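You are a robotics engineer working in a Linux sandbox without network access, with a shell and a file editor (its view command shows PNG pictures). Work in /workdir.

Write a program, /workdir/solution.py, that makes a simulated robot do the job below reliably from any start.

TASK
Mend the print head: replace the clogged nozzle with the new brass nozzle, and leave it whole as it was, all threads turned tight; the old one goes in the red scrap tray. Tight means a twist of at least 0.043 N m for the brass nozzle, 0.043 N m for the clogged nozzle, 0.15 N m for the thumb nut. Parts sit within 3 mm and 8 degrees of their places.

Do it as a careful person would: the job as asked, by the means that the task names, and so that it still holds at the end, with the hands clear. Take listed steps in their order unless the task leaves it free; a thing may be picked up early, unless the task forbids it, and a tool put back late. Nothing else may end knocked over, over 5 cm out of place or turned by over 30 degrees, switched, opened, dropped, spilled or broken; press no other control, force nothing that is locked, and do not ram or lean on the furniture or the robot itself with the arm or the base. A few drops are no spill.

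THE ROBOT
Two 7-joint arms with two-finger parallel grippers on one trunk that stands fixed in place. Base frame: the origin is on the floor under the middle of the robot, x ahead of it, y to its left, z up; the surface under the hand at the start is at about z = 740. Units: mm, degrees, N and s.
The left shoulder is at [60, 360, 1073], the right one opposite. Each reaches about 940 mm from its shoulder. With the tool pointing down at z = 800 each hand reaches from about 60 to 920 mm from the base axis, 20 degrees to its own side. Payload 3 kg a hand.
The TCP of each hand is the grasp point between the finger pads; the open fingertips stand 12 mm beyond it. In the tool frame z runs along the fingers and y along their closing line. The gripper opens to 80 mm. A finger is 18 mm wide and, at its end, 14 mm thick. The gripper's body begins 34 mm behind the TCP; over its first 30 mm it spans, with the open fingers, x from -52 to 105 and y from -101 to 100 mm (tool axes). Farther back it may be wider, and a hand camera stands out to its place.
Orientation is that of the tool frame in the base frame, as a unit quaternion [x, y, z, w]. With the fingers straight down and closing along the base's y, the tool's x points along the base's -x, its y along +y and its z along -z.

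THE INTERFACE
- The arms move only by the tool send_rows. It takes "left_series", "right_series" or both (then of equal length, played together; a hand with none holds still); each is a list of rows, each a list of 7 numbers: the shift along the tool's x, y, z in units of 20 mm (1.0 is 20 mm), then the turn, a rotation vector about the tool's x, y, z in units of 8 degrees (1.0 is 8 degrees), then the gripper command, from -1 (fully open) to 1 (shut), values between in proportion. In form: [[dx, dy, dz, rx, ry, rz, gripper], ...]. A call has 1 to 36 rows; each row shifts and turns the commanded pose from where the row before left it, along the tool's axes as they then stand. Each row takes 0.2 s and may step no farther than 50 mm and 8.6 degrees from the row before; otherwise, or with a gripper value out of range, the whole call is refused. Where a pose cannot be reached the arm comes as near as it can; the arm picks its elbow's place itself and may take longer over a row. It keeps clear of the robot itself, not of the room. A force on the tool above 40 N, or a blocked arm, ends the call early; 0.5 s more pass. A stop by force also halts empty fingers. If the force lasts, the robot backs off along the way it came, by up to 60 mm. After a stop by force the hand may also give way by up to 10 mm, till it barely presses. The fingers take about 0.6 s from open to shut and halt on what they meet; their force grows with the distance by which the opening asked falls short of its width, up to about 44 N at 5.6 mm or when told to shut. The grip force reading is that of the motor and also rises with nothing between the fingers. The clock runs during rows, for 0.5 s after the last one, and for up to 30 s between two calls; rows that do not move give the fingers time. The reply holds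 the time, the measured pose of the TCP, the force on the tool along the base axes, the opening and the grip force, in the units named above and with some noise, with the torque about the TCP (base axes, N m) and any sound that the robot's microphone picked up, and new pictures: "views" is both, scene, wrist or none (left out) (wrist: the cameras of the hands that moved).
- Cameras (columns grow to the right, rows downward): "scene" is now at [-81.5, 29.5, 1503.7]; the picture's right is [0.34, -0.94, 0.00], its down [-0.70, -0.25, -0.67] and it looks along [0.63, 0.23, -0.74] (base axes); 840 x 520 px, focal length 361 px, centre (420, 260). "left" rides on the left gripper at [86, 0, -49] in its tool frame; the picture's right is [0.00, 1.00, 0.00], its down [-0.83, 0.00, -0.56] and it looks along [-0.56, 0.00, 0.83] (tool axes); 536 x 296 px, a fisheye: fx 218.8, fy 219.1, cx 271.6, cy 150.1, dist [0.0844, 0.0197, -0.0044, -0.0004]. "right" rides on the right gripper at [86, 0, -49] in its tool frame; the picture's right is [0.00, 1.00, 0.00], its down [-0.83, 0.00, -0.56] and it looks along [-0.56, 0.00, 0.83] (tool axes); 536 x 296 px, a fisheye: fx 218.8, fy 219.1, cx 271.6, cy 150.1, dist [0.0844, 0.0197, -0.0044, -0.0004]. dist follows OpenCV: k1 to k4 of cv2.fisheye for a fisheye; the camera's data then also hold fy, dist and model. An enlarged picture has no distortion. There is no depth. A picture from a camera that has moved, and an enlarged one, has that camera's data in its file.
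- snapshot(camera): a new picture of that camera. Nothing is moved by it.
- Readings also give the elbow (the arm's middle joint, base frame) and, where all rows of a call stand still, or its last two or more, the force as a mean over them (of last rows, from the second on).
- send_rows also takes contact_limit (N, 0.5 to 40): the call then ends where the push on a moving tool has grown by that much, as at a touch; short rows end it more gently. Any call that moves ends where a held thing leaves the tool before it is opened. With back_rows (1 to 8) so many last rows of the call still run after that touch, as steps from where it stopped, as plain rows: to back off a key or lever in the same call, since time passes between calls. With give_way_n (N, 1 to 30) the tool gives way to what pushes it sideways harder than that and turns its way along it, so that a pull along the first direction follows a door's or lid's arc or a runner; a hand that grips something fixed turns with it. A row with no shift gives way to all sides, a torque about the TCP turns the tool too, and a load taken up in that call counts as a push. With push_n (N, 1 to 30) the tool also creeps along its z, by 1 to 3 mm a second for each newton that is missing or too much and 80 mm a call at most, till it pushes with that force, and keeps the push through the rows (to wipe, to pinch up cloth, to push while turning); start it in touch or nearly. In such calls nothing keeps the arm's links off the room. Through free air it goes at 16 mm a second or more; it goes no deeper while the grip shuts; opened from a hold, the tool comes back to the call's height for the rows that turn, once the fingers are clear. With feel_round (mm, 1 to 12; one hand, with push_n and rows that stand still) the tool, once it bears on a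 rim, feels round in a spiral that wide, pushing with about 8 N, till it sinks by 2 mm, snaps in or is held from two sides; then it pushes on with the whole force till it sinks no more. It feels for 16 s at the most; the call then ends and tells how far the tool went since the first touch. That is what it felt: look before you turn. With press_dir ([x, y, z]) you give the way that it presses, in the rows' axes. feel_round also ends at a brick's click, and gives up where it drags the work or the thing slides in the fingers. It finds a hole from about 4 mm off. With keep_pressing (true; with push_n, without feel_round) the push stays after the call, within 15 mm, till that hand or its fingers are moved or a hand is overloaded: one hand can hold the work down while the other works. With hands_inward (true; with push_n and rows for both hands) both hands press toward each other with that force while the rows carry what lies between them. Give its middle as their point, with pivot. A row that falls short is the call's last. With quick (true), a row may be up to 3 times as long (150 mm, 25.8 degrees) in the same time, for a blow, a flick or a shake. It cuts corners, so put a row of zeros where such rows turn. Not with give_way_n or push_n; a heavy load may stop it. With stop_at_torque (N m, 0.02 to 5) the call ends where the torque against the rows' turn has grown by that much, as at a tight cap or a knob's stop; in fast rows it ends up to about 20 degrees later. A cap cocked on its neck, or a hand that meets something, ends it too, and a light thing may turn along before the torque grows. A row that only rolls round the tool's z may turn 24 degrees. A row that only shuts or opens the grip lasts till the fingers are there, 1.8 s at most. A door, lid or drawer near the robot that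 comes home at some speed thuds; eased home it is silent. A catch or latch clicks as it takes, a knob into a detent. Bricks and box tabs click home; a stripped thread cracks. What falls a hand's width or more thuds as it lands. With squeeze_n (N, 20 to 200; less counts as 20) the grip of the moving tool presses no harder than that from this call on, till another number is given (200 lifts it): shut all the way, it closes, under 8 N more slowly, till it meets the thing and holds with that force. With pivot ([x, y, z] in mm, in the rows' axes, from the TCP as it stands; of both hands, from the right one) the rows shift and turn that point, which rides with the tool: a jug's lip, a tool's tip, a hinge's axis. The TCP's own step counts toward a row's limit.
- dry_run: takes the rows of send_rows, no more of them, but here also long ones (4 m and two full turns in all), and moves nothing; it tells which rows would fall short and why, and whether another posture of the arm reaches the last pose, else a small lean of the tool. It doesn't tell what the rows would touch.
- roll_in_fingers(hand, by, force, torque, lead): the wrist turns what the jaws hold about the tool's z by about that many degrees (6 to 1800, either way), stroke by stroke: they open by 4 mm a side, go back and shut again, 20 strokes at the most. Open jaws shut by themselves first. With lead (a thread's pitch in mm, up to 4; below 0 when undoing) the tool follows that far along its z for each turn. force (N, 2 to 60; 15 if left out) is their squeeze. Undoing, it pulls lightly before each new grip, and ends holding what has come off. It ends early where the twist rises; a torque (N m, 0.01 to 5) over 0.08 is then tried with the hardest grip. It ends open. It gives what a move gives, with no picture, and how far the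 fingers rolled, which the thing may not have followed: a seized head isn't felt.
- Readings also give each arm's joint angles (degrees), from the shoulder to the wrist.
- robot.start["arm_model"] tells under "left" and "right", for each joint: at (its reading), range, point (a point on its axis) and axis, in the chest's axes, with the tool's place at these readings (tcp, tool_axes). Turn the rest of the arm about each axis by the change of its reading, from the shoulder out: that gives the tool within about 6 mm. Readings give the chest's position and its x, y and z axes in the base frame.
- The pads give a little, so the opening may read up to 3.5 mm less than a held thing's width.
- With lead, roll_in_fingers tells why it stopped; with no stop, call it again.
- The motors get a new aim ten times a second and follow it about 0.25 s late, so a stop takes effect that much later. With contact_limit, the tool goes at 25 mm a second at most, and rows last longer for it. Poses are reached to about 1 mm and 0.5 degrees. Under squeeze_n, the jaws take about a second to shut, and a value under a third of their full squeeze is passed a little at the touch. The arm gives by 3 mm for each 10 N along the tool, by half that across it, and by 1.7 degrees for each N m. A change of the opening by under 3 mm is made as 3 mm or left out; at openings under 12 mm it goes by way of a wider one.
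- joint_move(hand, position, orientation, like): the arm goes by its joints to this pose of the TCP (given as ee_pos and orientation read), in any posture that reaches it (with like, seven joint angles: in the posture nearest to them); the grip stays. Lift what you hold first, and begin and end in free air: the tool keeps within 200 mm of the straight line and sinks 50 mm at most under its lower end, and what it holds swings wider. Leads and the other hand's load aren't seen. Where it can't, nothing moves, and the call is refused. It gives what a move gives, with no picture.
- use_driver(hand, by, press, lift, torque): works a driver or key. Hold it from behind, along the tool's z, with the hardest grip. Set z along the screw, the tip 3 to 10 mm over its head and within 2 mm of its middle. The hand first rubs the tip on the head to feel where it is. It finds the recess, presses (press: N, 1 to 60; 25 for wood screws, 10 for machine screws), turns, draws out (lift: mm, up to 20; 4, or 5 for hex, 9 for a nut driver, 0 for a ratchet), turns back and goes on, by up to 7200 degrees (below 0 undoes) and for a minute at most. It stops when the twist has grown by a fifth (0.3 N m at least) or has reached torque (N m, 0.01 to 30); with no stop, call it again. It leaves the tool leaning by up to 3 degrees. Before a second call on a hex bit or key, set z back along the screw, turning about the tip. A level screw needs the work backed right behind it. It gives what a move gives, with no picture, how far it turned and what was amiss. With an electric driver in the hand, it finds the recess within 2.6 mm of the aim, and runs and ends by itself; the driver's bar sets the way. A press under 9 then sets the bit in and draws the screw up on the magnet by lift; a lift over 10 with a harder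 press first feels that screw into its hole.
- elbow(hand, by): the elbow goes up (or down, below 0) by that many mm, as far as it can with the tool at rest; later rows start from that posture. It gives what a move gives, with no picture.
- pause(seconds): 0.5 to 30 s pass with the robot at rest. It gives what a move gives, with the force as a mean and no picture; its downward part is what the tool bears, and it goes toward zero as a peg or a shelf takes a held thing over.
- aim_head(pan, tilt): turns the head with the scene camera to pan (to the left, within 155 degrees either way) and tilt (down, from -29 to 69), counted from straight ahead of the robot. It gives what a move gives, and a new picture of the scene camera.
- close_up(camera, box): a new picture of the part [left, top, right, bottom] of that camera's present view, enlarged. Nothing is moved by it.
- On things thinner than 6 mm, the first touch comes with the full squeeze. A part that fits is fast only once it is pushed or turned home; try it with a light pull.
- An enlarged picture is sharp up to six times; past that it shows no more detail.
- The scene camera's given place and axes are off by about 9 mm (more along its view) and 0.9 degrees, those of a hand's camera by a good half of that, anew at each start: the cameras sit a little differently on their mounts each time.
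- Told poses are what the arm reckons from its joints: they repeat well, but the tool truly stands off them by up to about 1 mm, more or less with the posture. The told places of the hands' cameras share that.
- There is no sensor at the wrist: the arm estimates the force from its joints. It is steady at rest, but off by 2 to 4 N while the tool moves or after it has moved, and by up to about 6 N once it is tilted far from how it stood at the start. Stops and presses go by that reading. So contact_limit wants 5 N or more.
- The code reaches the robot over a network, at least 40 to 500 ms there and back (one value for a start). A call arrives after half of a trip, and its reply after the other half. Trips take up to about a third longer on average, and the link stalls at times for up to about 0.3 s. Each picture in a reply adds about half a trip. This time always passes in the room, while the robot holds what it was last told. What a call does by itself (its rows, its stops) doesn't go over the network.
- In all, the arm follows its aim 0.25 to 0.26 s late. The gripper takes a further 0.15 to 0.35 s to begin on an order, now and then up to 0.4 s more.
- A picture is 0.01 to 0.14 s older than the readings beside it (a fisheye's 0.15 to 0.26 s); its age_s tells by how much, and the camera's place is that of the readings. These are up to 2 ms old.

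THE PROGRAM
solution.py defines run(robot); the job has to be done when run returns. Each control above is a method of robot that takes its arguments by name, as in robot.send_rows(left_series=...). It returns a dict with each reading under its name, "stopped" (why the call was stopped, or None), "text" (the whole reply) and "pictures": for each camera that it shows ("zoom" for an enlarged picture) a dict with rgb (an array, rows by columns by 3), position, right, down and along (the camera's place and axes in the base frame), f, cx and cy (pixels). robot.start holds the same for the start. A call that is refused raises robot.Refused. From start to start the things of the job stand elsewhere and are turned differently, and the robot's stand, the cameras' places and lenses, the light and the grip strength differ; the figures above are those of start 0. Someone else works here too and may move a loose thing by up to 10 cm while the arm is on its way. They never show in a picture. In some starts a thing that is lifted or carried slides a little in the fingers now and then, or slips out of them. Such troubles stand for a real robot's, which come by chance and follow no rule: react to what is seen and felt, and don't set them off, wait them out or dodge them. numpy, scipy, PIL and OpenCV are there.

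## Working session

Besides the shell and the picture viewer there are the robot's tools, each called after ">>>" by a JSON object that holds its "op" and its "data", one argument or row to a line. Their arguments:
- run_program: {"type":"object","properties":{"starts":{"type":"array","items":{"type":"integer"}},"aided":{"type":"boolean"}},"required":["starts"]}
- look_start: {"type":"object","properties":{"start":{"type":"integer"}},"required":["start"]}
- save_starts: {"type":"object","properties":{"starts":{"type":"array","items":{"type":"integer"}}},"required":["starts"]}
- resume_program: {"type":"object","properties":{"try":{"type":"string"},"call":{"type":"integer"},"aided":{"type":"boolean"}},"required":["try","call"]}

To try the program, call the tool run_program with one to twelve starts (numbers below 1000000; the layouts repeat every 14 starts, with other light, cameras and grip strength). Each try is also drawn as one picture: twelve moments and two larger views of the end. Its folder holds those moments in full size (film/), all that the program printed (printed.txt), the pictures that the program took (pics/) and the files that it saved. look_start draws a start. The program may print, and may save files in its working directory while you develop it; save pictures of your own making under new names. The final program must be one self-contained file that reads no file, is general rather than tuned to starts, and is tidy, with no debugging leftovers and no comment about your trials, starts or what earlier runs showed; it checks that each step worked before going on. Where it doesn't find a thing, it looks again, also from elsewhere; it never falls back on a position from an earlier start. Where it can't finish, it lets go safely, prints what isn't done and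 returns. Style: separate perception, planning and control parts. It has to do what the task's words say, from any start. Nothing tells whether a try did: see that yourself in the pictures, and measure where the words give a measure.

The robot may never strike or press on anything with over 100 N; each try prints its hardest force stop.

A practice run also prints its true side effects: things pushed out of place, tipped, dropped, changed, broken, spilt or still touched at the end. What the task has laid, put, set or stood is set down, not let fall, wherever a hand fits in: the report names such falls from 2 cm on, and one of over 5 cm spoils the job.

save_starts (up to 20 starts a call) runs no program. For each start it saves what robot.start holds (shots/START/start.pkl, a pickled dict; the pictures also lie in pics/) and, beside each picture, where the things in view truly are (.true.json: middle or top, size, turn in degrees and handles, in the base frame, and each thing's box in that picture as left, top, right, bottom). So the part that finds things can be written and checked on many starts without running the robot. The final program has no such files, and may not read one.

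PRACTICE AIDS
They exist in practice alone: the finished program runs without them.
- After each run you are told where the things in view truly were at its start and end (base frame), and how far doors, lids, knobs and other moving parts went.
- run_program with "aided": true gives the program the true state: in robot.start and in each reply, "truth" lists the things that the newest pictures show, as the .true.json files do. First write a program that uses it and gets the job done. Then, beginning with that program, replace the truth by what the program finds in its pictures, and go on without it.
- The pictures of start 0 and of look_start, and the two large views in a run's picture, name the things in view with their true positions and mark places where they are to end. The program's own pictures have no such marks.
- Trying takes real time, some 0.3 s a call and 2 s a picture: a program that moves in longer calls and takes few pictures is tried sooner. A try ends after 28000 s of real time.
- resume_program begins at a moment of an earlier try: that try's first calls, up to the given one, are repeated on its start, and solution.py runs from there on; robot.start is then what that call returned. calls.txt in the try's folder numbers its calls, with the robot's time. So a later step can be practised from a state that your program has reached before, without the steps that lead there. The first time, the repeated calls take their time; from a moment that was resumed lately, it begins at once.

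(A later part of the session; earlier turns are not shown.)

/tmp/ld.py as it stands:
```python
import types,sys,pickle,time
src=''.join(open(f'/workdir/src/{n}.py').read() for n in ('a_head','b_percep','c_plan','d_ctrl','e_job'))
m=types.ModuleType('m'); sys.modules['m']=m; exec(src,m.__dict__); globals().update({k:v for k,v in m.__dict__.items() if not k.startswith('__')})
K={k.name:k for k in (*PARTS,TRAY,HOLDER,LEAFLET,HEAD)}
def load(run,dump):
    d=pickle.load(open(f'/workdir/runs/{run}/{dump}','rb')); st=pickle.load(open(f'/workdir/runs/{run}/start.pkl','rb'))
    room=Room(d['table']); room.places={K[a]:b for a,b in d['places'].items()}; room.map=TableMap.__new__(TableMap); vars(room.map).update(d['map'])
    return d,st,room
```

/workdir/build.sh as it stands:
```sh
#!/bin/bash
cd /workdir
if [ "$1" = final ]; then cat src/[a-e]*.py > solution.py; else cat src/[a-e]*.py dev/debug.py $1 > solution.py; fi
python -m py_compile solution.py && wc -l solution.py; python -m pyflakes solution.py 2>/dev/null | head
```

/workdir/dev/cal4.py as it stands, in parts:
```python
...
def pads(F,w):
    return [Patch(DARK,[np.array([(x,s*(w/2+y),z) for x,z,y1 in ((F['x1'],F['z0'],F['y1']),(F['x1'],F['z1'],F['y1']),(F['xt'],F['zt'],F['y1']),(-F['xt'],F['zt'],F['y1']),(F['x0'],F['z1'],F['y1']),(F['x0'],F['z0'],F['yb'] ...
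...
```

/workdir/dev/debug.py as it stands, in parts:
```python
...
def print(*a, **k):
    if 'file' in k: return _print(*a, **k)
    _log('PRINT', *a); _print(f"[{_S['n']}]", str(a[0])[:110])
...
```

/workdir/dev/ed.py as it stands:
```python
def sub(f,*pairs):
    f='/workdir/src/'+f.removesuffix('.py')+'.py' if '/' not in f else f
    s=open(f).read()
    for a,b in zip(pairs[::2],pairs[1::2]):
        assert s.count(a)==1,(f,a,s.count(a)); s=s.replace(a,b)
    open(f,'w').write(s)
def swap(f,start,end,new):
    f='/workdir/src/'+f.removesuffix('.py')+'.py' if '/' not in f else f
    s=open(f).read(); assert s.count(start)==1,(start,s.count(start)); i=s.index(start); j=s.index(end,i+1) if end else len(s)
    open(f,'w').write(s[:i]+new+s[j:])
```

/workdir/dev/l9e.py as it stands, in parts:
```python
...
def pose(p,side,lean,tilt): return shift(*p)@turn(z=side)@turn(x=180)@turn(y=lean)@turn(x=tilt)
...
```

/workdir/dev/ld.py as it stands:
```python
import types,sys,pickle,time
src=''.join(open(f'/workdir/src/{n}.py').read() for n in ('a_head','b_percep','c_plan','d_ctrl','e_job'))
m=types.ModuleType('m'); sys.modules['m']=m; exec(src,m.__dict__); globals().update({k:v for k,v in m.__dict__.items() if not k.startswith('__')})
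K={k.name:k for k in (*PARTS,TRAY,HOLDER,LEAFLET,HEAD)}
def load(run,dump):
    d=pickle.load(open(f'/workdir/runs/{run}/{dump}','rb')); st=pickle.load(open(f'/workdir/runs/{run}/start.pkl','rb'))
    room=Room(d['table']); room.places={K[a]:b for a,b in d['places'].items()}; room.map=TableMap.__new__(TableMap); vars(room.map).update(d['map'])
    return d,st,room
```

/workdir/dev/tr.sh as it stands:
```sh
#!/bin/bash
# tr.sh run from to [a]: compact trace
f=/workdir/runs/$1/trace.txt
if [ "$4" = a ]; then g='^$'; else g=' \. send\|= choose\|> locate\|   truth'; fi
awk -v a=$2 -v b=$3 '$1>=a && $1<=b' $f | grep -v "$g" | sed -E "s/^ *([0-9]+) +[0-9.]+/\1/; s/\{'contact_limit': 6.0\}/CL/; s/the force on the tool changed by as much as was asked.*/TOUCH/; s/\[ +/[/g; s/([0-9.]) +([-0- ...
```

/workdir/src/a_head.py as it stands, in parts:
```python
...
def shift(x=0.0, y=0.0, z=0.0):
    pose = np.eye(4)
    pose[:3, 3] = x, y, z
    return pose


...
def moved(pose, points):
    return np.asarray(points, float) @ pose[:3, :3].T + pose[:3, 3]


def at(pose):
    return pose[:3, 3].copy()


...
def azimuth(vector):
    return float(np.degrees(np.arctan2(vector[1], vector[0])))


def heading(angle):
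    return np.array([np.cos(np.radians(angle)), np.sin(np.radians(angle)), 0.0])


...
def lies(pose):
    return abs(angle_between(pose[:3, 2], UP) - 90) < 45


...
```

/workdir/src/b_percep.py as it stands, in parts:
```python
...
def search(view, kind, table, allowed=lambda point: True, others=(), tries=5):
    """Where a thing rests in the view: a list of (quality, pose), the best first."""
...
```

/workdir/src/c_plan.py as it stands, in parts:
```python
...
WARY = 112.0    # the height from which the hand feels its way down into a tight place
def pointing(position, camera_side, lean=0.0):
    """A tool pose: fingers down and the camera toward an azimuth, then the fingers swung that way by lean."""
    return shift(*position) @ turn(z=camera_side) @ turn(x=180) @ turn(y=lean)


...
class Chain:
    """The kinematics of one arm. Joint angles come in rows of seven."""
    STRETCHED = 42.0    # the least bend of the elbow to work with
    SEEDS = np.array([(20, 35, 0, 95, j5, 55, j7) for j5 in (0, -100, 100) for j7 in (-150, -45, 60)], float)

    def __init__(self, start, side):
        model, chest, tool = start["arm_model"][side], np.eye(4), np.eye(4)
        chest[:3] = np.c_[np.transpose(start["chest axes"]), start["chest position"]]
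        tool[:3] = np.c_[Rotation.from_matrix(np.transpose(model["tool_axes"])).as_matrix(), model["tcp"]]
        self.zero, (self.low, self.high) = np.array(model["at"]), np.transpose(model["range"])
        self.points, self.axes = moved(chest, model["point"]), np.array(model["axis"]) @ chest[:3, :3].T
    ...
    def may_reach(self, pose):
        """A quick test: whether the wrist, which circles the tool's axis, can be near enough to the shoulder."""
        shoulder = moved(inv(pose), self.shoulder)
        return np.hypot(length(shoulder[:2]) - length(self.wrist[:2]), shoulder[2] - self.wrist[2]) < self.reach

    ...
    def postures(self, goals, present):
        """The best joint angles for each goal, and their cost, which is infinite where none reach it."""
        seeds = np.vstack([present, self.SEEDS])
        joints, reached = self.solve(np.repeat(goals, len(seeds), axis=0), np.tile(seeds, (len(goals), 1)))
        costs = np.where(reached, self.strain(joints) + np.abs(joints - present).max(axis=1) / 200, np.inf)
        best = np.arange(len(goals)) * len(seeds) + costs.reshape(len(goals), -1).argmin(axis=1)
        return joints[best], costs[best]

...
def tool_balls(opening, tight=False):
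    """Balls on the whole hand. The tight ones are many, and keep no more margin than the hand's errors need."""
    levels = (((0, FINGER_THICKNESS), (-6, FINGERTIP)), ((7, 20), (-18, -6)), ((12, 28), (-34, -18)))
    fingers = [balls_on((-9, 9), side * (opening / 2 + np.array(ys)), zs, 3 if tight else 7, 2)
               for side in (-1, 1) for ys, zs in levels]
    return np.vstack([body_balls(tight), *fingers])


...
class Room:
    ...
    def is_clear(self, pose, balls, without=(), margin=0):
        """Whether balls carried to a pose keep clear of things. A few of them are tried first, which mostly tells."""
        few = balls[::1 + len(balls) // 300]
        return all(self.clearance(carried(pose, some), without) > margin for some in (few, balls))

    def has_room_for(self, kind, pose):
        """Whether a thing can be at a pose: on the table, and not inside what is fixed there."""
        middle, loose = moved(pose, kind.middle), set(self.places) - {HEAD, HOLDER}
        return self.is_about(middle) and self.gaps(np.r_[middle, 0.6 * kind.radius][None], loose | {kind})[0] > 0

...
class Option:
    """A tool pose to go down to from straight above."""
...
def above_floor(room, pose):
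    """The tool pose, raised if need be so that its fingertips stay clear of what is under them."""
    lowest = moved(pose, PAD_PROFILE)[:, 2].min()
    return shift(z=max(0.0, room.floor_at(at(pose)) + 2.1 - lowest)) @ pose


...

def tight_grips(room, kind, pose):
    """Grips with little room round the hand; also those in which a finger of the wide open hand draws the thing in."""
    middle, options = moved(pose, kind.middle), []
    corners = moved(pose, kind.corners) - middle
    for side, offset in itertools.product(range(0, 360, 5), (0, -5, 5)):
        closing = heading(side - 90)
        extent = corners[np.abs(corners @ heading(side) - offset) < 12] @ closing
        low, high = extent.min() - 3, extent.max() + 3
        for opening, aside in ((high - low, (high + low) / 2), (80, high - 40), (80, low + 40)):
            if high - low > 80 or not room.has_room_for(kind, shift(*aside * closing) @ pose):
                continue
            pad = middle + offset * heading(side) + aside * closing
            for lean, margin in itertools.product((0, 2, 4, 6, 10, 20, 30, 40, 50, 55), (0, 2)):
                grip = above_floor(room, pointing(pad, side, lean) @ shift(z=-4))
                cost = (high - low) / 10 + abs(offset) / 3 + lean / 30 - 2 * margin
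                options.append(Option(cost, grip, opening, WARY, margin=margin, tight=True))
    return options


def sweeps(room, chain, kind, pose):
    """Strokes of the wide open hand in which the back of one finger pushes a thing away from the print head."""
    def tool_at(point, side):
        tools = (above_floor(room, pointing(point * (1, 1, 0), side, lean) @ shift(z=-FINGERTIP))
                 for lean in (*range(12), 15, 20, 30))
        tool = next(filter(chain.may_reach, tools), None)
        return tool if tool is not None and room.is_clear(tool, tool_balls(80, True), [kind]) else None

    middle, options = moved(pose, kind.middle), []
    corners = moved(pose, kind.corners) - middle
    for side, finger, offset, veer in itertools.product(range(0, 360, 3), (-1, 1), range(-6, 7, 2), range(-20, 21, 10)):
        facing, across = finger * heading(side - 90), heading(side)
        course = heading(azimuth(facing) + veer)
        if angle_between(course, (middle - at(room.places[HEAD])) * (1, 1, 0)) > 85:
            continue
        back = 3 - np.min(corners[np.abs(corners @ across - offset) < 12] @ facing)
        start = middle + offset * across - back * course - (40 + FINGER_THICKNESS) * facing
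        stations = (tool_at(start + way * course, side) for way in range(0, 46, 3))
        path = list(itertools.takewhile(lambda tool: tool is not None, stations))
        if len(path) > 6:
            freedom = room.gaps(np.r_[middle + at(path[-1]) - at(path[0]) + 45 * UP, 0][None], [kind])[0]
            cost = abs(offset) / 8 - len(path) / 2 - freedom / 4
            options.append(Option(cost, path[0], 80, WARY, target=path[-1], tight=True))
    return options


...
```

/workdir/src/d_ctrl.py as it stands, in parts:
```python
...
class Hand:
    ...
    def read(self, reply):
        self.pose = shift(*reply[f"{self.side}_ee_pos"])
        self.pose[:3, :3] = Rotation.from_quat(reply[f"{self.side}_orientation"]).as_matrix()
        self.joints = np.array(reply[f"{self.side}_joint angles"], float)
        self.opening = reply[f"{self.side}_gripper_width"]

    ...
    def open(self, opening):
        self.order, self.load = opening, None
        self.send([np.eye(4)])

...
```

```bash
cd /workdir && for r in runs/03[6-9]* runs/04[0-3]*; do awk -v r=${r##*/} '/> pick (left|right)/{p=$0} /squeeze_n.: 200/{ if (p!="" && p !~ /\.$/) {n=split(p,a," "); match($0,/s-?[0-9]+ l-?[0-9]+ w [0-9.]+/); print r, a[n-1], a[n], prev, substr($0,RSTART,RLENGTH)}; p=""} /= descend/{match($0,/ w[0-9]+ /); prev=substr($0,RSTART,RLENGTH)}' $r/trace.txt; done
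```

```text
036_start56 brass any_grips  w31  s-126 l-10 w 11.6
036_start56 brass any_grips  w27  s-151 l0 w 11.6
036_start56 brass mounting_grips  w27  s-30 l0 w 11.6
036_start56 duct mounting_grips  w62  s-180 l0 w 48.8
036_start56 nut mounting_grips  w37  s-176 l-0 w 24.5
036_start57 brass any_grips  w27  s73 l0 w 11.5
036_start57 brass mounting_grips  w27  s180 l-5 w 11.8
036_start57 duct mounting_grips  w62  s180 l0 w 49.0
036_start57 duct mounting_grips  w62  s-180 l-0 w 49.0
036_start57 nut mounting_grips  w37  s164 l-0 w 24.7
036_start63 brass any_grips  w31  s107 l-20 w 11.6
036_start63 brass mounting_grips  w27  s-151 l0 w 11.9
036_start63 duct mounting_grips  w62  s-180 l0 w 48.9
036_start63 nut mounting_grips  w37  s167 l-0 w 24.6
036_start69 brass mounting_grips  w27  s-43 l-5 w 11.5
036_start69 duct mounting_grips  w62  s-180 l-0 w 48.6
036_start69 nut mounting_grips  w37  s164 l0 w 24.6
037_start70 brass any_grips  w27  s-143 l-10 w 11.7
037_start70 brass mounting_grips  w27  s-179 l0 w 11.7
037_start70 duct mounting_grips  w62  s-180 l0 w 49.1
037_start70 nut mounting_grips  w37  s-179 l0 w 0.0
037_start70 nut mounting_grips  w37  s177 l0 w 24.7
037_start71 brass any_grips  w29  s73 l-0 w 11.5
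037_start71 brass mounting_grips  w27  s179 l-5 w 11.7
037_start71 duct mounting_grips  w62  s-180 l0 w 49.0
037_start71 nut mounting_grips  w37  s164 l-0 w 24.6
037_start72 brass mounting_grips  w27  s-159 l0 w 11.6
037_start72 duct mounting_grips  w62  s-150 l0 w 49.0
037_start72 nut mounting_grips  w37  s165 l-0 w 24.8
037_start73 brass any_grips  w51  s-176 l-20 w 35.6
037_start73 brass mounting_grips  w27  s151 l0 w 11.8
037_start73 duct mounting_grips  w62  s-180 l-0 w 49.0
037_start73 nut mounting_grips  w37  s119 l-0 w 24.8
037_start74 clogged any_grips  w27  s-120 l-0 w 11.8
037_start74 brass any_grips  w27  s-140 l-10 w 11.6
037_start74 brass any_grips  w27  s-122 l-10 w 11.6
037_start74 brass mounting_grips  w27  s58 l-5 w 11.6
037_start74 duct mounting_grips  w62  s119 l-0 w 48.8
037_start74 nut mounting_grips  w37  s104 l0 w 24.6
037_start75 brass mounting_grips  w27  s99 l-10 w 11.5
037_start75 duct mounting_grips  w62  s-148 l-0 w 49.0
037_start75 nut mounting_grips  w37  s120 l-0 w 24.7
037_start76 brass mounting_grips  w27  s158 l-17 w 11.6
037_start76 duct mounting_grips  w62  s-179 l-0 w 49.0
037_start76 nut mounting_grips  w37  s167 l0 w 24.7
037_start77 brass any_grips  w31  s105 l-20 w 11.6
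037_start77 brass mounting_grips  w27  s-152 l0 w 12.0
037_start77 duct mounting_grips  w62  s179 l-0 w 49.0
037_start77 nut mounting_grips  w37  s164 l0 w 24.7
037_start78 brass mounting_grips  w27  s-128 l-10 w 11.5
037_start78 duct mounting_grips  w62  s120 l-0 w 49.0
037_start78 nut mounting_grips  w37  s151 l0 w 24.4
037_start79 brass any_grips  w51  s99 l30 w 3.3
037_start79 brass mounting_grips  w27  s-118 l-10 w 11.7
037_start79 duct mounting_grips  w62  s121 l0 w 49.1
037_start79 nut mounting_grips  w37  s119 l0 w 24.9
037_start80 brass any_grips  w51  s-135 l-10 w 35.9
037_start80 brass mounting_grips  w27  s180 l-10 w 11.6
037_start80 duct mounting_grips  w62  s90 l-0 w 49.1
037_start80 nut mounting_grips  w37  s135 l-0 w 24.6
037_start81 brass any_grips  w27  s104 l20 w 11.5
037_start81 brass any_grips  w51  s-92 l-10 w 35.8
037_start81 brass mounting_grips  w27  s-147 l-24 w 11.5
037_start81 duct mounting_grips  w62  s-180 l0 w 49.0
037_start81 nut mounting_grips  w37  s134 l0 w 24.6
038_start82 brass any_grips  w33  s-77 l40 w 11.6
038_start82 brass mounting_grips  w27  s-180 l-24 w 11.6
038_start82 brass mounting_grips  w27  s150 l-17 w 11.6
038_start82 duct mounting_grips  w62  s60 l0 w 48.8
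038_start82 nut mounting_grips  w37  s121 l0 w 24.8
038_start83 brass mounting_grips  w27  s-43 l-5 w 11.5
038_start83 duct mounting_grips  w62  s-149 l-0 w 49.0
038_start83 nut mounting_grips  w37  s165 l-0 w 24.6
038_start84 brass any_grips  w27  s-144 l-10 w 11.8
038_start84 brass mounting_grips  w27  s180 l0 w 11.8
038_start84 duct mounting_grips  w62  s150 l0 w 49.2
038_start84 nut mounting_grips  w37  s165 l-0 w 24.8
038_start85 brass any_grips  w29  s73 l0 w 11.5
038_start85 brass mounting_grips  w27  s-179 l-5 w 11.5
038_start85 duct mounting_grips  w62  s180 l0 w 49.0
038_start85 nut mounting_grips  w37  s166 l-0 w 24.5
038_start86 brass any_grips  w27  s-159 l-0 w 11.4
038_start86 brass mounting_grips  w27  s180 l0 w 11.7
038_start86 duct mounting_grips  w62  s180 l0 w 49.2
038_start86 nut mounting_grips  w37  s162 l-0 w 24.6
038_start87 brass any_grips  w51  s-172 l-20 w 35.7
038_start87 brass mounting_grips  w27  s147 l0 w 11.6
038_start87 duct mounting_grips  w62  s-179 l0 w 49.0
038_start87 nut mounting_grips  w37  s89 l0 w 24.7
038_start88 brass any_grips  w51  s151 l-20 w 35.8
038_start88 brass mounting_grips  w27  s151 l-5 w 11.8
038_start88 duct mounting_grips  w62  s-180 l0 w 49.0
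038_start88 nut mounting_grips  w37  s121 l0 w 24.6
038_start89 brass mounting_grips  w27  s100 l-10 w 11.5
038_start89 duct mounting_grips  w62  s60 l0 w 49.0
038_start89 duct mounting_grips  w62  s150 l-0 w 49.0
038_start89 duct mounting_grips  w62  s150 l-0 w 49.0
038_start89 duct mounting_grips  w62  s150 l0 w 49.0
038_start89 duct mounting_grips  w62  s149 l-0 w 49.0
038_start89 duct mounting_grips  w62  s150 l-0 w 49.0
038_start89 duct mounting_grips  w62  s150 l0 w 49.0
038_start89 duct mounting_grips  w62  s150 l0 w 49.0
038_start89 duct mounting_grips  w62  s150 l-0 w 49.0
038_start89 duct mounting_grips  w62  s150 l0 w 49.0
038_start89 duct mounting_grips  w62  s150 l0 w 49.0
038_start89 duct mounting_grips  w62  s151 l-0 w 49.0
038_start89 duct mounting_grips  w62  s150 l0 w 49.0
038_start89 duct mounting_grips  w62  s150 l-0 w 49.0
038_start89 duct mounting_grips  w62  s150 l0 w 49.0
038_start89 duct mounting_grips  w62  s151 l-0 w 49.0
038_start89 duct mounting_grips  w62  s150 l-0 w 49.0
038_start89 duct mounting_grips  w62  s150 l-0 w 49.0
038_start89 duct mounting_grips  w62  s150 l-0 w 49.0
038_start89 duct mounting_grips  w62  s150 l0 w 49.0
038_start89 duct mounting_grips  w62  s150 l0 w 49.0
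038_start89 duct mounting_grips  w62  s150 l-0 w 49.0
038_start89 duct mounting_grips  w62  s150 l-0 w 49.0
038_start89 duct mounting_grips  w62  s150 l-0 w 49.0
038_start90 brass mounting_grips  w27  s158 l-17 w 11.5
038_start90 duct mounting_grips  w62  s-179 l0 w 49.0
038_start90 nut mounting_grips  w37  s162 l-0 w 25.0
038_start91 brass any_grips  w31  s106 l-20 w 11.5
038_start91 brass mounting_grips  w27  s-149 l0 w 11.8
038_start91 duct mounting_grips  w62  s-180 l0 w 49.0
038_start91 nut mounting_grips  w37  s167 l0 w 24.5
038_start92 brass mounting_grips  w27  s-128 l-10 w 11.4
038_start92 duct mounting_grips  w62  s119 l-0 w 48.9
038_start92 nut mounting_grips  w37  s149 l0 w 24.6
038_start93 brass tight_grips  w80  s5 l4 w 11.5
038_start93 brass mounting_grips  w27  s-179 l-10 w 11.5
038_start93 duct mounting_grips  w62  s-150 l-0 w 49.0
038_start93 nut mounting_grips  w37  s135 l-0 w 24.6
039_start101 brass any_grips  w51  s-177 l-20 w 35.6
039_start102 brass any_grips  w27  s-140 l-10 w 11.5
039_start82 brass any_grips  w33  s-77 l40 w 11.6
039_start89 brass any_grips  w27  s99 l-10 w 11.5
039_start94 brass any_grips  w51  s-136 l-10 w 35.7
039_start95 brass any_grips  w27  s105 l20 w 11.6
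039_start96 brass any_grips  w33  s-77 l40 w 11.4
039_start98 brass any_grips  w27  s-143 l-10 w 11.5
039_start99 brass any_grips  w27  s72 l0 w 11.8
040_start105 brass any_grips  w31  s107 l-20 w 11.5
040_start107 brass tight_grips  w80  s5 l7 w 11.5
040_start108 brass any_grips  w51  s-136 l-10 w 35.7
040_start109 brass any_grips  w27  s105 l20 w 11.5
040_start110 brass any_grips  w45  s-32 l40 w 14.1
040_start112 brass any_grips  w27  s-143 l-10 w 11.6
040_start113 brass any_grips  w31  s66 l-10 w 11.4
040_start115 brass any_grips  w27  s89 l-10 w 11.8
041_start104 nut any_grips  w39  s160 l0 w 24.4
042_start109 brass any_grips  w27  s105 l20 w 11.5
042_start110 brass any_grips  w33  s-77 l40 w 11.7
042_start116 clogged any_grips  w27  s-90 l-10 w 11.8
042_start116 brass any_grips  w29  s-145 l0 w 11.8
042_start119 brass any_grips  w31  s106 l-20 w 11.6
042_start120 brass any_grips  w20  s-147 l30 w 11.5
042_start121 brass any_grips  w51  s98 l30 w 0.0
042_start122 brass any_grips  w51  s-136 l-10 w 35.8
042_start123 brass any_grips  w27  s104 l20 w 11.4
043_start121 brass tight_grips  w80  s0 l4 w 11.9
043_start126 brass any_grips  w27  s-143 l-10 w 11.5
043_start127 clogged any_grips  w27  s152 l-0 w 11.6
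043_start127 brass tight_grips  w80  s5 l40 w 34.9
043_start129 brass any_grips  w51  s-171 l-20 w 35.7
043_start130 clogged any_grips  w27  s-90 l-10 w 11.7
043_start130 brass any_grips  w27  s-141 l-10 w 11.6
043_start135 brass tight_grips  w80  s5 l6 w 11.8
043_start136 brass any_grips  w51  s-135 l-10 w 35.7
043_start137 brass any_grips  w27  s105 l20 w 11.4
043_start138 brass tight_grips  w80  s-5 l40 w 0.0
```

```bash
cd /workdir && python dev/mkres.py 043_start138 dump_241_setback.pkl 'h = job.busy; h.look(at(h.pose) + (0, -20, -10), 1.6)
    for w in (70, 60, 50, 42, 34, 26, 20, 14):
        h.order = w; h.send([np.eye(4)], squeeze_n=20); h.look(at(h.pose) + (0, -10, -10), 1.6); _log("T", _S["truth"]["brass nozzle"][0]["centre"], _S["truth"]["brass nozzle"][0]["yaw"])
    h.order = 0; h.send([np.eye(4)], squeeze_n=20); h.look(at(h.pose) + (0, -10, -10), 1.6); _log("T", _S["truth"]["brass nozzle"][0]["centre"], _S["truth"]["brass nozzle"][0]["yaw"])' && ./build.sh dev/res.py; cat dev/show.py | head -30
```

```text
1967 solution.py
exec(open('/workdir/dev/lib.py').read())
# show.py run:n ... [R=mm]
def crop(im,v,p,r):
    c=v.project(p).astype(int); im=cv2.copyMakeBorder(im,r+400,r+400,r+400,r+400,0); return im[c[1]+400:c[1]+400+2*r,c[0]+400:c[0]+400+2*r].copy()
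ims=[]; R=30
for a in sys.argv[1:]:
    if a.startswith('R='): R=float(a[2:]); continue
    run,ns=a.split(':')
    for n in ns.split(','):
        r=[r for r in recs(run) if r['n']==int(n)][0]; v=view_of(r); k=KINDS[r['kind']]
        if r['f']=='search': q,pose=r['res'][0]
        elif r['f']=='locate': q,pose=refine(v,k,r['res'])[0],r['res']
        elif r['f']=='in_hand': q,pose=float(r['res'][1]),jaws(v,k)@r['res'][0]
        else: q,pose=r['res'][1],r['arg'][0]@shift(z=r['res'][0])
        p=moved(pose,k.middle); rr=int(R*v.focal/length(p-at(v.eye))); im=cv2.resize(crop(overlay(v,k,pose),v,p,rr),(310,310),interpolation=cv2.INTER_CUBIC)
        cv2.putText(im,f"{run[9:]}/{n} {r['f'][:4]} {q:.2f}",(3,22),0,0.7,(255,255,0),2); ims.append(im)
mont(ims,'/workdir/pics/m.png',5,310)
```

>>> {"op": "resume_program", "data": {
  "try": "043_start138",
  "call": 240,
  "aided": true
}}

```text
start 138: the program ran to its end; ended at 606 s after 19 calls; force stops 0; side effects: none; picture: runs/044_start138/film.png
truly, at the start (base frame, mm): fan duct middle [730.0, -47.0, 846.0], turned -90.0 degrees; brass nozzle middle [819.0, 24.0, 746.0], turned -93.0 degrees; thumb nut middle [730.0, -2.0, 852.0], turned -90.0 degrees; red scrap tray top [692.0, 146.0, 744.0], turned -67.0 degrees; red scrap tray middle [692.0, 146.0, 751.0], turned -67.0 degrees
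truly, at the end (base frame, mm): fan duct middle [633.0, -89.0, 748.0], turned -150.0 degrees; brass nozzle middle [900.0, 27.0, 747.0], turned -135.0 degrees; silicone sock middle [650.0, -271.0, 752.0], turned -120.0 degrees; thumb nut middle [651.0, -171.0, 748.0], turned 107.0 degrees; red scrap tray top [692.0, 146.0, 744.0], turned -67.0 degrees; leaflet middle [1058.0, 38.0, 873.0], turned -97.0 degrees; red scrap tray middle [692.0, 146.0, 751.0], turned -67.0 degrees
calls 19 time 606.2 cpu 1
```

```bash
cd /workdir && cut -c1-130 runs/044_start138/trace.txt | grep -v "^$" | head -30; python - <<'E'
import glob,cv2,numpy as np
fs=sorted(glob.glob('/workdir/runs/044_start138/pics/*zoom*.png'))[-10:]
ims=[cv2.resize(cv2.imread(f),(400,221)) for f in fs]
cv2.imwrite('/workdir/pics/m.png',np.vstack([np.hstack(ims[i:i+3]) for i in (0,3,6)]))
E
```

```text
   2  595.4 . send l 1 {'squeeze_n': 20} [872.5  34.8 757.1] s-5 l40 w 69.8 F [ 2.9 -1.1  0.9]  
   3  595.4 T [891.0, 17.0, 747.0] -136.0
   4  596.6 . send l 1 {'squeeze_n': 20} [872.5  34.8 757.1] s-5 l40 w 60.1 F [ 3.  -1.   0.9]  
   5  596.6 T [891.0, 18.0, 747.0] -136.0
   6  598.0 . send l 1 {'squeeze_n': 20} [872.5  34.8 757.1] s-5 l40 w 50.0 F [ 3.  -0.9  0.7]  
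   7  598.0 T [891.0, 18.0, 747.0] -136.0
   8  600.0 . send l 1 {'squeeze_n': 20} [872.5  34.8 757.1] s-5 l40 w 41.0 F [ 2.9 -0.9  0.8]  
   9  600.0 T [891.0, 18.0, 747.0] -136.0
  10  601.2 . send l 1 {'squeeze_n': 20} [872.5  34.8 757.1] s-5 l40 w 34.9 F [ 2.9 -1.   0.9]  
  11  601.2 T [891.0, 18.0, 747.0] -136.0
  12  602.3 . send l 1 {'squeeze_n': 20} [872.5  34.6 757.2] s-5 l40 w 25.9 F [ 3.3 -0.7  0.5]  
  13  602.3 T [900.0, 27.0, 747.0] -137.0
  14  603.8 . send l 1 {'squeeze_n': 20} [872.5  34.6 757.2] s-5 l40 w 20.2 F [ 3.1 -0.6  0.7]  
  15  603.8 T [900.0, 27.0, 747.0] -135.0
  16  604.9 . send l 1 {'squeeze_n': 20} [872.5  34.6 757.2] s-5 l40 w 14.0 F [ 3.1 -0.7  0.7]  
  17  604.9 T [900.0, 27.0, 747.0] -135.0
  18  606.2 . send l 1 {'squeeze_n': 20} [872.5  34.6 757.3] s-5 l40 w 0.0 F [ 3.4 -0.6  0.8]  
  19  606.2 T [900.0, 27.0, 747.0] -135.0
```

View /workdir/pics/m.png

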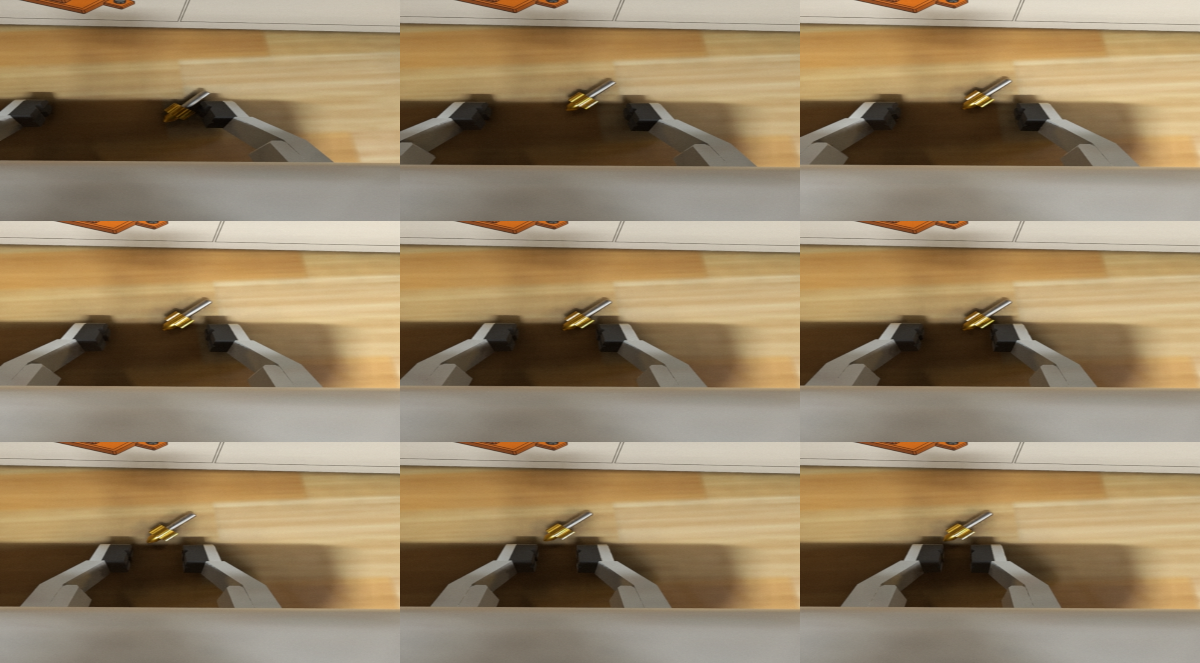

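```bash
cd /workdir && python - <<'E'
import glob,pickle,numpy as np,re
L={0:(575,117),1:(580,-33),2:(772,28),3:(693,-147),4:(798,-153),5:(659,108),6:(614,-118),7:(652,-234),8:(597,-73),9:(780,12),10:(708,26),11:(526,311),12:(819,24),13:(588,-166)}
seen=set();n=0;out=[]
for r in sorted(glob.glob('runs/0[34]*')):
    s=int(r.split('start')[1])
    try: rec=pickle.load(open(r+'/rec.pkl','rb'))
    except Exception: continue
    tr=open(r+'/trace.txt').read()
    if 'find_head' not in tr: continue
    m=re.search(r'^ *(\d+) .*> put_on brass',tr,re.M)
    if not m: continue
    c=[x for x in rec if x['f']=='locate' and x['kind']=='brass nozzle' and x.get('truth')]
    if not c: continue
    p=np.array(c[0]['truth']['centre'][:2]); d=p-L[s%14]
    n+=s not in seen
    seen.add(s)
    if np.linalg.norm(d)>8: out.append(f"{r[5:8]}/{s} L{s%14} {np.linalg.norm(d):.0f}mm@{np.degrees(np.arctan2(d[1],d[0])):.0f} r={min(np.hypot(p[0]-60,p[1]-360),np.hypot(p[0]-60,p[1]+360)):.0f}")
print(n,len(out)); print('; '.join(out))
E
```

```text
84 9
036/56 L0 65mm@-83 r=607; 038/88 L4 104mm@-41 r=829; 040/110 L12 65mm@9 r=885; 040/115 L3 77mm@166 r=604; 042/116 L4 87mm@-175 r=681; 042/120 L8 72mm@-53 r=624; 042/124 L12 87mm@6 r=907; 043/127 L1 59mm@18 r=671; 043/138 L12 61mm@-22 r=891
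```

```bash
cd /workdir && cat > dev/far.py <<'E'
exec(open('/workdir/dev/ld.py').read())
d,st,room=load('043_start138','dump_241_setback.pkl')
k=NEW_NOZZLE; pose=room.places[k]
for S in (42,38,34):
    Chain.STRETCHED=S
    for side in ('left','right'):
        ch=Chain(st,side); q=d['hands'][side]['joints']
        for name,f in (('any',any_grips),('tight',tight_grips)):
            ops=[o for o in f(room,k,pose) if ch.may_reach(o.pose) and room.is_clear(o.pose,tool_balls(round(o.opening),o.tight),[k],o.margin)]
            mid=moved(pose,k.middle); out=set()
            for o in ops:
                s=azimuth(o.pose[:3,1])+90; cl=heading(s-90); a=(at(o.pose)-mid)@cl; ac=heading(azimuth(pose[:3,2])+90)
                out.add((round((s+180)%360-180),round(a),round(a*(cl@ac)*(ac@heading(azimuth(mid))))))
            print(S,side,name,round(ch.reach,1),len(ops),sorted(out)[:14])
E
python dev/far.py; grep -h "send l" runs/04[0-3]*/trace.txt | grep -o "\[[-0-9 ]*\] *$" | tr -d '[]' | awk 'NF==7{print $4}' | sort -n | head -5 | tr '\n' ' '; python -c "
import pickle;st=pickle.load(open('/workdir/runs/043_start138/start.pkl','rb'));print(st['arm_model']['left']['range'])"
```

```text
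42 left any 713.1 0 []
42 left tight 713.1 17 [(-25, -30, 19), (-20, -29, 19), (-20, 0, 0), (-15, -29, 18), (-10, -29, 17), (-5, -29, 16)]
42 right any 713.0 0 []
42 right tight 713.0 0 []
38 left any 716.0 0 []
38 left tight 716.0 27 [(-30, -30, 20), (-25, -30, 19), (-20, -29, 19), (-20, 0, 0), (-15, -29, 18), (-10, -29, 17), (-5, -29, 16)]
38 right any 715.8 0 []
38 right tight 715.8 1 [(40, -12, 1)]
34 left any 718.0 2 [(-18, 0, 0)]
34 left tight 718.0 47 [(-40, -30, 21), (-35, 0, 0), (-30, -30, 20), (-25, -30, 19), (-20, -29, 19), (-20, 0, 0), (-15, -29, 18), (-10, -29, 17), (-5, -29, 16), (0, -29, 15), (5, -29, 14)]
34 right any 717.8 0 []
34 right tight 717.8 4 [(25, 25, -6), (30, 6, -1), (40, -12, 1)]
42 43 43 43 44 [[-164.0, 164.0], [-99.0, 99.0], [-164.0, 164.0], [6.0, 174.0], [-164.0, 164.0], [-33.0, 179.0], [-209.0, 119.0]]
```

```bash
cd /workdir && python - <<'E'
exec(open('dev/ed.py').read())
swap('c_plan','def tight_grips','def sweeps','''def tight_grips(room, kind, pose):
    """Grips with little room round the hand; also those in which a finger of the wide open hand draws the thing in.

    A thing that lies rolls across its axis as it is drawn in, and so may stray from between the pads."""
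    middle, options = moved(pose, kind.middle), []
    corners = moved(pose, kind.corners) - middle
    for side, offset in itertools.product(range(0, 360, 5), (0, -5, 5)):
        closing = heading(side - 90)
        straying = lies(pose) * abs(np.sin(np.radians(2 * (side - azimuth(pose[:3, 2])))))
        extent = corners[np.abs(corners @ heading(side) - offset) < 12] @ closing
        low, high = extent.min() - 3, extent.max() + 3
        for opening, aside in ((high - low, (high + low) / 2), (80, high - 40), (80, low + 40)):
            if high - low > 80 or not room.has_room_for(kind, shift(*aside * closing) @ pose):
                continue
            pad = middle + offset * heading(side) + aside * closing
            for lean, margin in itertools.product((0, 2, 4, 6, 10, 20, 30, 40, 50, 55), (0, 2)):
                grip = above_floor(room, pointing(pad, side, lean) @ shift(z=-4))
                cost = (high - low) / 10 + abs(offset) / 3 + straying * abs(aside) / 4 + lean / 30 - 2 * margin
                options.append(Option(cost, grip, opening, WARY, margin=margin, tight=True))
    return options


''')
E
python dev/mkres.py 043_start138 dump_241_setback.pkl 'h = job.busy
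    for dx in (0, 5, 10, 15, 20, 30):
        st_ = h.steps([put_at(pointing((0,0,0), -23, 40), np.array([872, 5, 770.]) + dx * heading(-23))], 20)
        r = robot.dry_run(left_series=[[*(at(s) / 20).tolist(), *(turn_of(s) / 8).tolist(), 0.] for s in st_]); _log(dx, r["text"][:300].replace("\n", " "))
    job.insist(partial(job.put_on, NEW_NOZZLE))' && ./build.sh dev/res.py
```

```text
1971 solution.py
```

>>> {"op": "resume_program", "data": {
  "try": "043_start138",
  "call": 230,
  "aided": true
}}

```text
start 138: the program ran to its end; ended at 561 s after 1 calls; force stops 0; side effects: none; picture: runs/045_start138/film.png
truly, at the start (base frame, mm): fan duct middle [730.0, -47.0, 846.0], turned -90.0 degrees; brass nozzle middle [819.0, 24.0, 746.0], turned -93.0 degrees; thumb nut middle [730.0, -2.0, 852.0], turned -90.0 degrees; red scrap tray top [692.0, 146.0, 744.0], turned -67.0 degrees; red scrap tray middle [692.0, 146.0, 751.0], turned -67.0 degrees
truly, at the end (base frame, mm): fan duct middle [633.0, -89.0, 748.0], turned -150.0 degrees; brass nozzle middle [876.0, 1.0, 747.0], turned 46.0 degrees; silicone sock middle [650.0, -271.0, 752.0], turned -120.0 degrees; thumb nut middle [651.0, -171.0, 748.0], turned 107.0 degrees; clogged nozzle middle [682.0, 126.0, 751.0], turned -28.0 degrees; red scrap tray top [692.0, 146.0, 744.0], turned -67.0 degrees; red scrap tray middle [692.0, 146.0, 751.0], turned -67.0 degrees; leaflet middle [1058.0, 38.0, 873.0], turned -97.0 degrees
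t))
    ~~~~^^^^^^^^^^^^^^^
  File "solution.py", line 1970, in _run
    r = robot.dry_run(left_series=[[*(at(s) / 20).tolist(), *(turn_of(s) / 8).tolist(), 0.] for s in st_]); _log(dx, r["text"][:300].replace("\n", " "))
  File "solution.py", line 1882, in call
    rows = k.get(side + '_series', ()); T = shift(*r[side + '_ee_pos']); T[:3, :3] = Rotation.from_quat(r[side + '_orientation']).as_matrix()
                                                   ~^^^^^^^^^^^^^^^^^^
KeyError: 'left_ee_pos'

calls 1 time 0.0 cpu 1
```

```bash
cd /workdir && sed -i 's/r = robot.dry_run/r = robot.r.dry_run/' dev/res.py && ./build.sh dev/res.py
```

```text
1971 solution.py
```

>>> {"op": "resume_program", "data": {
  "try": "043_start138",
  "call": 230,
  "aided": true
}}

```text
start 138: the program ran to its end; ended at 684 s after 65 calls; force stops 0; side effects: none; picture: runs/046_start138/film.png
truly, at the start (base frame, mm): fan duct middle [730.0, -47.0, 846.0], turned -90.0 degrees; brass nozzle middle [819.0, 24.0, 746.0], turned -93.0 degrees; thumb nut middle [730.0, -2.0, 852.0], turned -90.0 degrees; red scrap tray top [692.0, 146.0, 744.0], turned -67.0 degrees; red scrap tray middle [692.0, 146.0, 751.0], turned -67.0 degrees
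truly, at the end (base frame, mm): fan duct middle [633.0, -89.0, 748.0], turned -150.0 degrees; brass nozzle middle [945.0, 33.0, 747.0], turned -171.0 degrees; silicone sock middle [650.0, -271.0, 752.0], turned -120.0 degrees; thumb nut middle [651.0, -171.0, 748.0], turned 107.0 degrees; clogged nozzle middle [682.0, 126.0, 751.0], turned -28.0 degrees; red scrap tray top [692.0, 146.0, 744.0], turned -67.0 degrees; red scrap tray middle [692.0, 146.0, 751.0], turned -67.0 degrees; leaflet middle [1058.0, 38.0, 873.0], turned -97.0 degrees
[12] Setback: the jaws have missed the brass nozzle
[27] Setback: no hand can get at the brass nozzle
[35] Setback: no hand can get at the brass nozzle
[43] Setback: no hand can get at the brass nozzle
[51] Setback: no hand can get at the brass nozzle
[59] Setback: no hand can get at the brass nozzle
calls 59 time 622.0 cpu 86
```

```bash
cd /workdir && W=330 dev/tr.sh 046_start138 0 12 a | grep -v "pick\|descend"; python - <<'E'
exec(open('/workdir/dev/ld.py').read())
d,st,room=load('043_start138','dump_241_setback.pkl')
k=NEW_NOZZLE; pose=room.places[k]; ch=Chain(st,'left'); q=d['hands']['left']['joints']
ops=[o for o in tight_grips(room,k,pose) if ch.may_reach(o.pose) and room.is_clear(o.pose,tool_balls(round(o.opening),o.tight),[k],o.margin)]
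j,c=ch.postures([o.pose for o in ops],q)
for o,jj,cc in zip(ops,j,c):
    if o.opening<80: print(round(o.cost,1),at(o.pose).round(),round(azimuth(o.pose[:3,1])+90),round(o.opening),jj.round(),cc)
E
```

```text
0 0 left hand would fall short: row 6, 7, 8 (row 6: joint 7 at its end (1 is at the shoulder); short by 5.0 mm and 4.0 degrees; another posture of the arm reaches the last pose)
0 5 left hand would fall short: row 6, 7, 8 (row 6: joint 7 at its end (1 is at the shoulder); short by 6.0 mm and 5.0 degrees; another posture of the arm reaches the last pose)
0 10 left hand would fall short: row 6, 7, 8 (row 6: joint 7 at its end (1 is at the shoulder); short by 8.0 mm and 6.0 degrees; no clear posture reaches the last pose from here)
0 15 left hand would fall short: row 6, 7, 8 (row 6: joint 7 at its end (1 is at the shoulder); short by 9.0 mm and 6.0 degrees; no clear posture reaches the last pose from here)
0 20 left hand would fall short: row 6, 7, 8 (row 6: joint 7 at its end (1 is at the shoulder); short by 9.0 mm and 6.0 degrees; no clear posture reaches the last pose from here)
0 30 left hand would fall short: row 5, 6, 7, 8 (row 5: joint 7 at its end (1 is at the shoulder); short by 4.0 mm and 3.0 degrees; no clear posture reaches the last pose from here)
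0 > put_on brass
0    = choose right (brass) -> None
0  > fetch brass (right left)
0      = choose right (brass) -> None
0      = choose left (brass) -> None
0      = choose right (brass) -> None
0      = choose left (brass) -> <c10.9 [865.1 7.9 755.7] s-20 l40 w21 q[18,65,8,61,-24,15,-160]> 2.3s
0      = choose left (brass) -> <c10.9 [865.1 7.9 755.7] s-20 l40 w21 q[18,65,8,61,-24,15,-160]> 2.3s
1      . send l 36  [855.5 40. 899.8] s109 l-26 w 21.2 F [3.9 -1. -0.6] [4 61 26 64 -22 30 -47]
2      . send l 24  [864.4 7.8 867.9] s-20 l40 w 21.2 F [2.4 -2.2 -0.6] [6 70 29 58 -57 22 -146]
3      . send l 2  [864.5 8. 868.] s-20 l40 w 21.2 F [2.5 -2.2 -0.6]
3      > locate left brass
4       = search pic5 brass 741.26  -> ((0.67 [889.2 -12.1 747.8]z[-72 70 0]y156) (0.19 [854.2 22.4 747.7]z[70 -71 0]y126) (0.01 [845.9 11.6 747.8]z[98 -21 0]y170))
4          truth [876.0, 1.0, 747.0] yaw 46.0 tilt 90 mine [876. 0.8 747.8] tilt 90.0
4         located [889.2 -12.1 747.7]z[-72 70 0]y140 truth [876.0, 1.0, 747.0] 46.0 90
4      = choose left (brass) -> <c10.3 [874.2 34.2 755.7] s-10 l40 w80 q[19,65,3,60,-30,17,-145]> 2.3s
5      . send l 8  [874.1 33.8 868.] s-10 l40 w 21.2 F [3.5 -1.8 0.5]
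6      . send l 2  [874.2 34.3 867.5] s-10 l40 w 79.9 F [3.3 -2.5 0.4]
6      > locate left brass
7         located [889.7 -11.3 747.7]z[-73 69 0]y135 truth [876.0, 1.0, 747.0] 46.0 90
7      = choose left (brass) -> <c10.2 [871.9 34.9 755.7] s-5 l40 w80 q[20,64,1,60,-35,20,-135]> 2.3s
8      . send l 1  [871.9 34.8 867.7] s-5 l40 w 79.9 F [4.3 -0.6 -0.8]
9      . send l 1  [871.8 34.7 867.6] s-5 l40 w 79.9 F [3.6 -1.5 -0.7]
10       . send l 27 CL [871.4 34.7 761.8] s-5 l40 w 79.9 F [3.4 -1.9 0.7] [13 83 18 42 -58 24 -128]
11       . send l 6 CL [872.4 35. 756.5] s-5 l40 w 79.9 F [2. -2.2 -1.6]
11      = lower left [871.9 34.9 755.7]z[64 -6 -77]y-5 2 -> 0.76
12     . send l 1 {'squeeze_n': 200.0} [872.5 34.8 755.5] s-5 l40 w 0.0 F [3.5 -2.5 -0.8]
12  ! fetch Setback('the jaws have missed the brass nozzle')
12 ! put_on Setback('the jaws have missed the brass nozzle')
12 PRINT Setback: the jaws have missed the brass nozzle
12 > back_off
5.1 [865.   8. 756.] -20 21 [  19.   85.    7.   42.  -24.   14. -162.] 4.6326534220688815
```

```bash
cd /workdir && sed -i 's/STRETCHED = 42.0 /STRETCHED = 33.0 /' src/c_plan.py && python dev/mkres.py 043_start138 dump_241_setback.pkl 'job.fetch(NEW_NOZZLE, job.hands); job.put_aside(job.busy, job.hands[0])' && ./build.sh dev/res.py
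```

```text
1967 solution.py
```

>>> {"op": "resume_program", "data": {
  "try": "043_start138",
  "call": 230,
  "aided": true
}}

```text
start 138: the program ran to its end; ended at 611 s after 21 calls; force stops 0; side effects: none; picture: runs/047_start138/film.png
truly, at the start (base frame, mm): fan duct middle [730.0, -47.0, 846.0], turned -90.0 degrees; brass nozzle middle [819.0, 24.0, 746.0], turned -93.0 degrees; thumb nut middle [730.0, -2.0, 852.0], turned -90.0 degrees; red scrap tray top [692.0, 146.0, 744.0], turned -67.0 degrees; red scrap tray middle [692.0, 146.0, 751.0], turned -67.0 degrees
truly, at the end (base frame, mm): fan duct middle [633.0, -89.0, 748.0], turned -150.0 degrees; brass nozzle middle [634.0, 12.0, 747.0], turned 95.0 degrees; silicone sock middle [650.0, -271.0, 752.0], turned -120.0 degrees; thumb nut middle [651.0, -171.0, 748.0], turned 107.0 degrees; red scrap tray middle [692.0, 146.0, 751.0], turned -67.0 degrees; leaflet middle [1058.0, 38.0, 873.0], turned -97.0 degrees
calls 21 time 610.8 cpu 10
```

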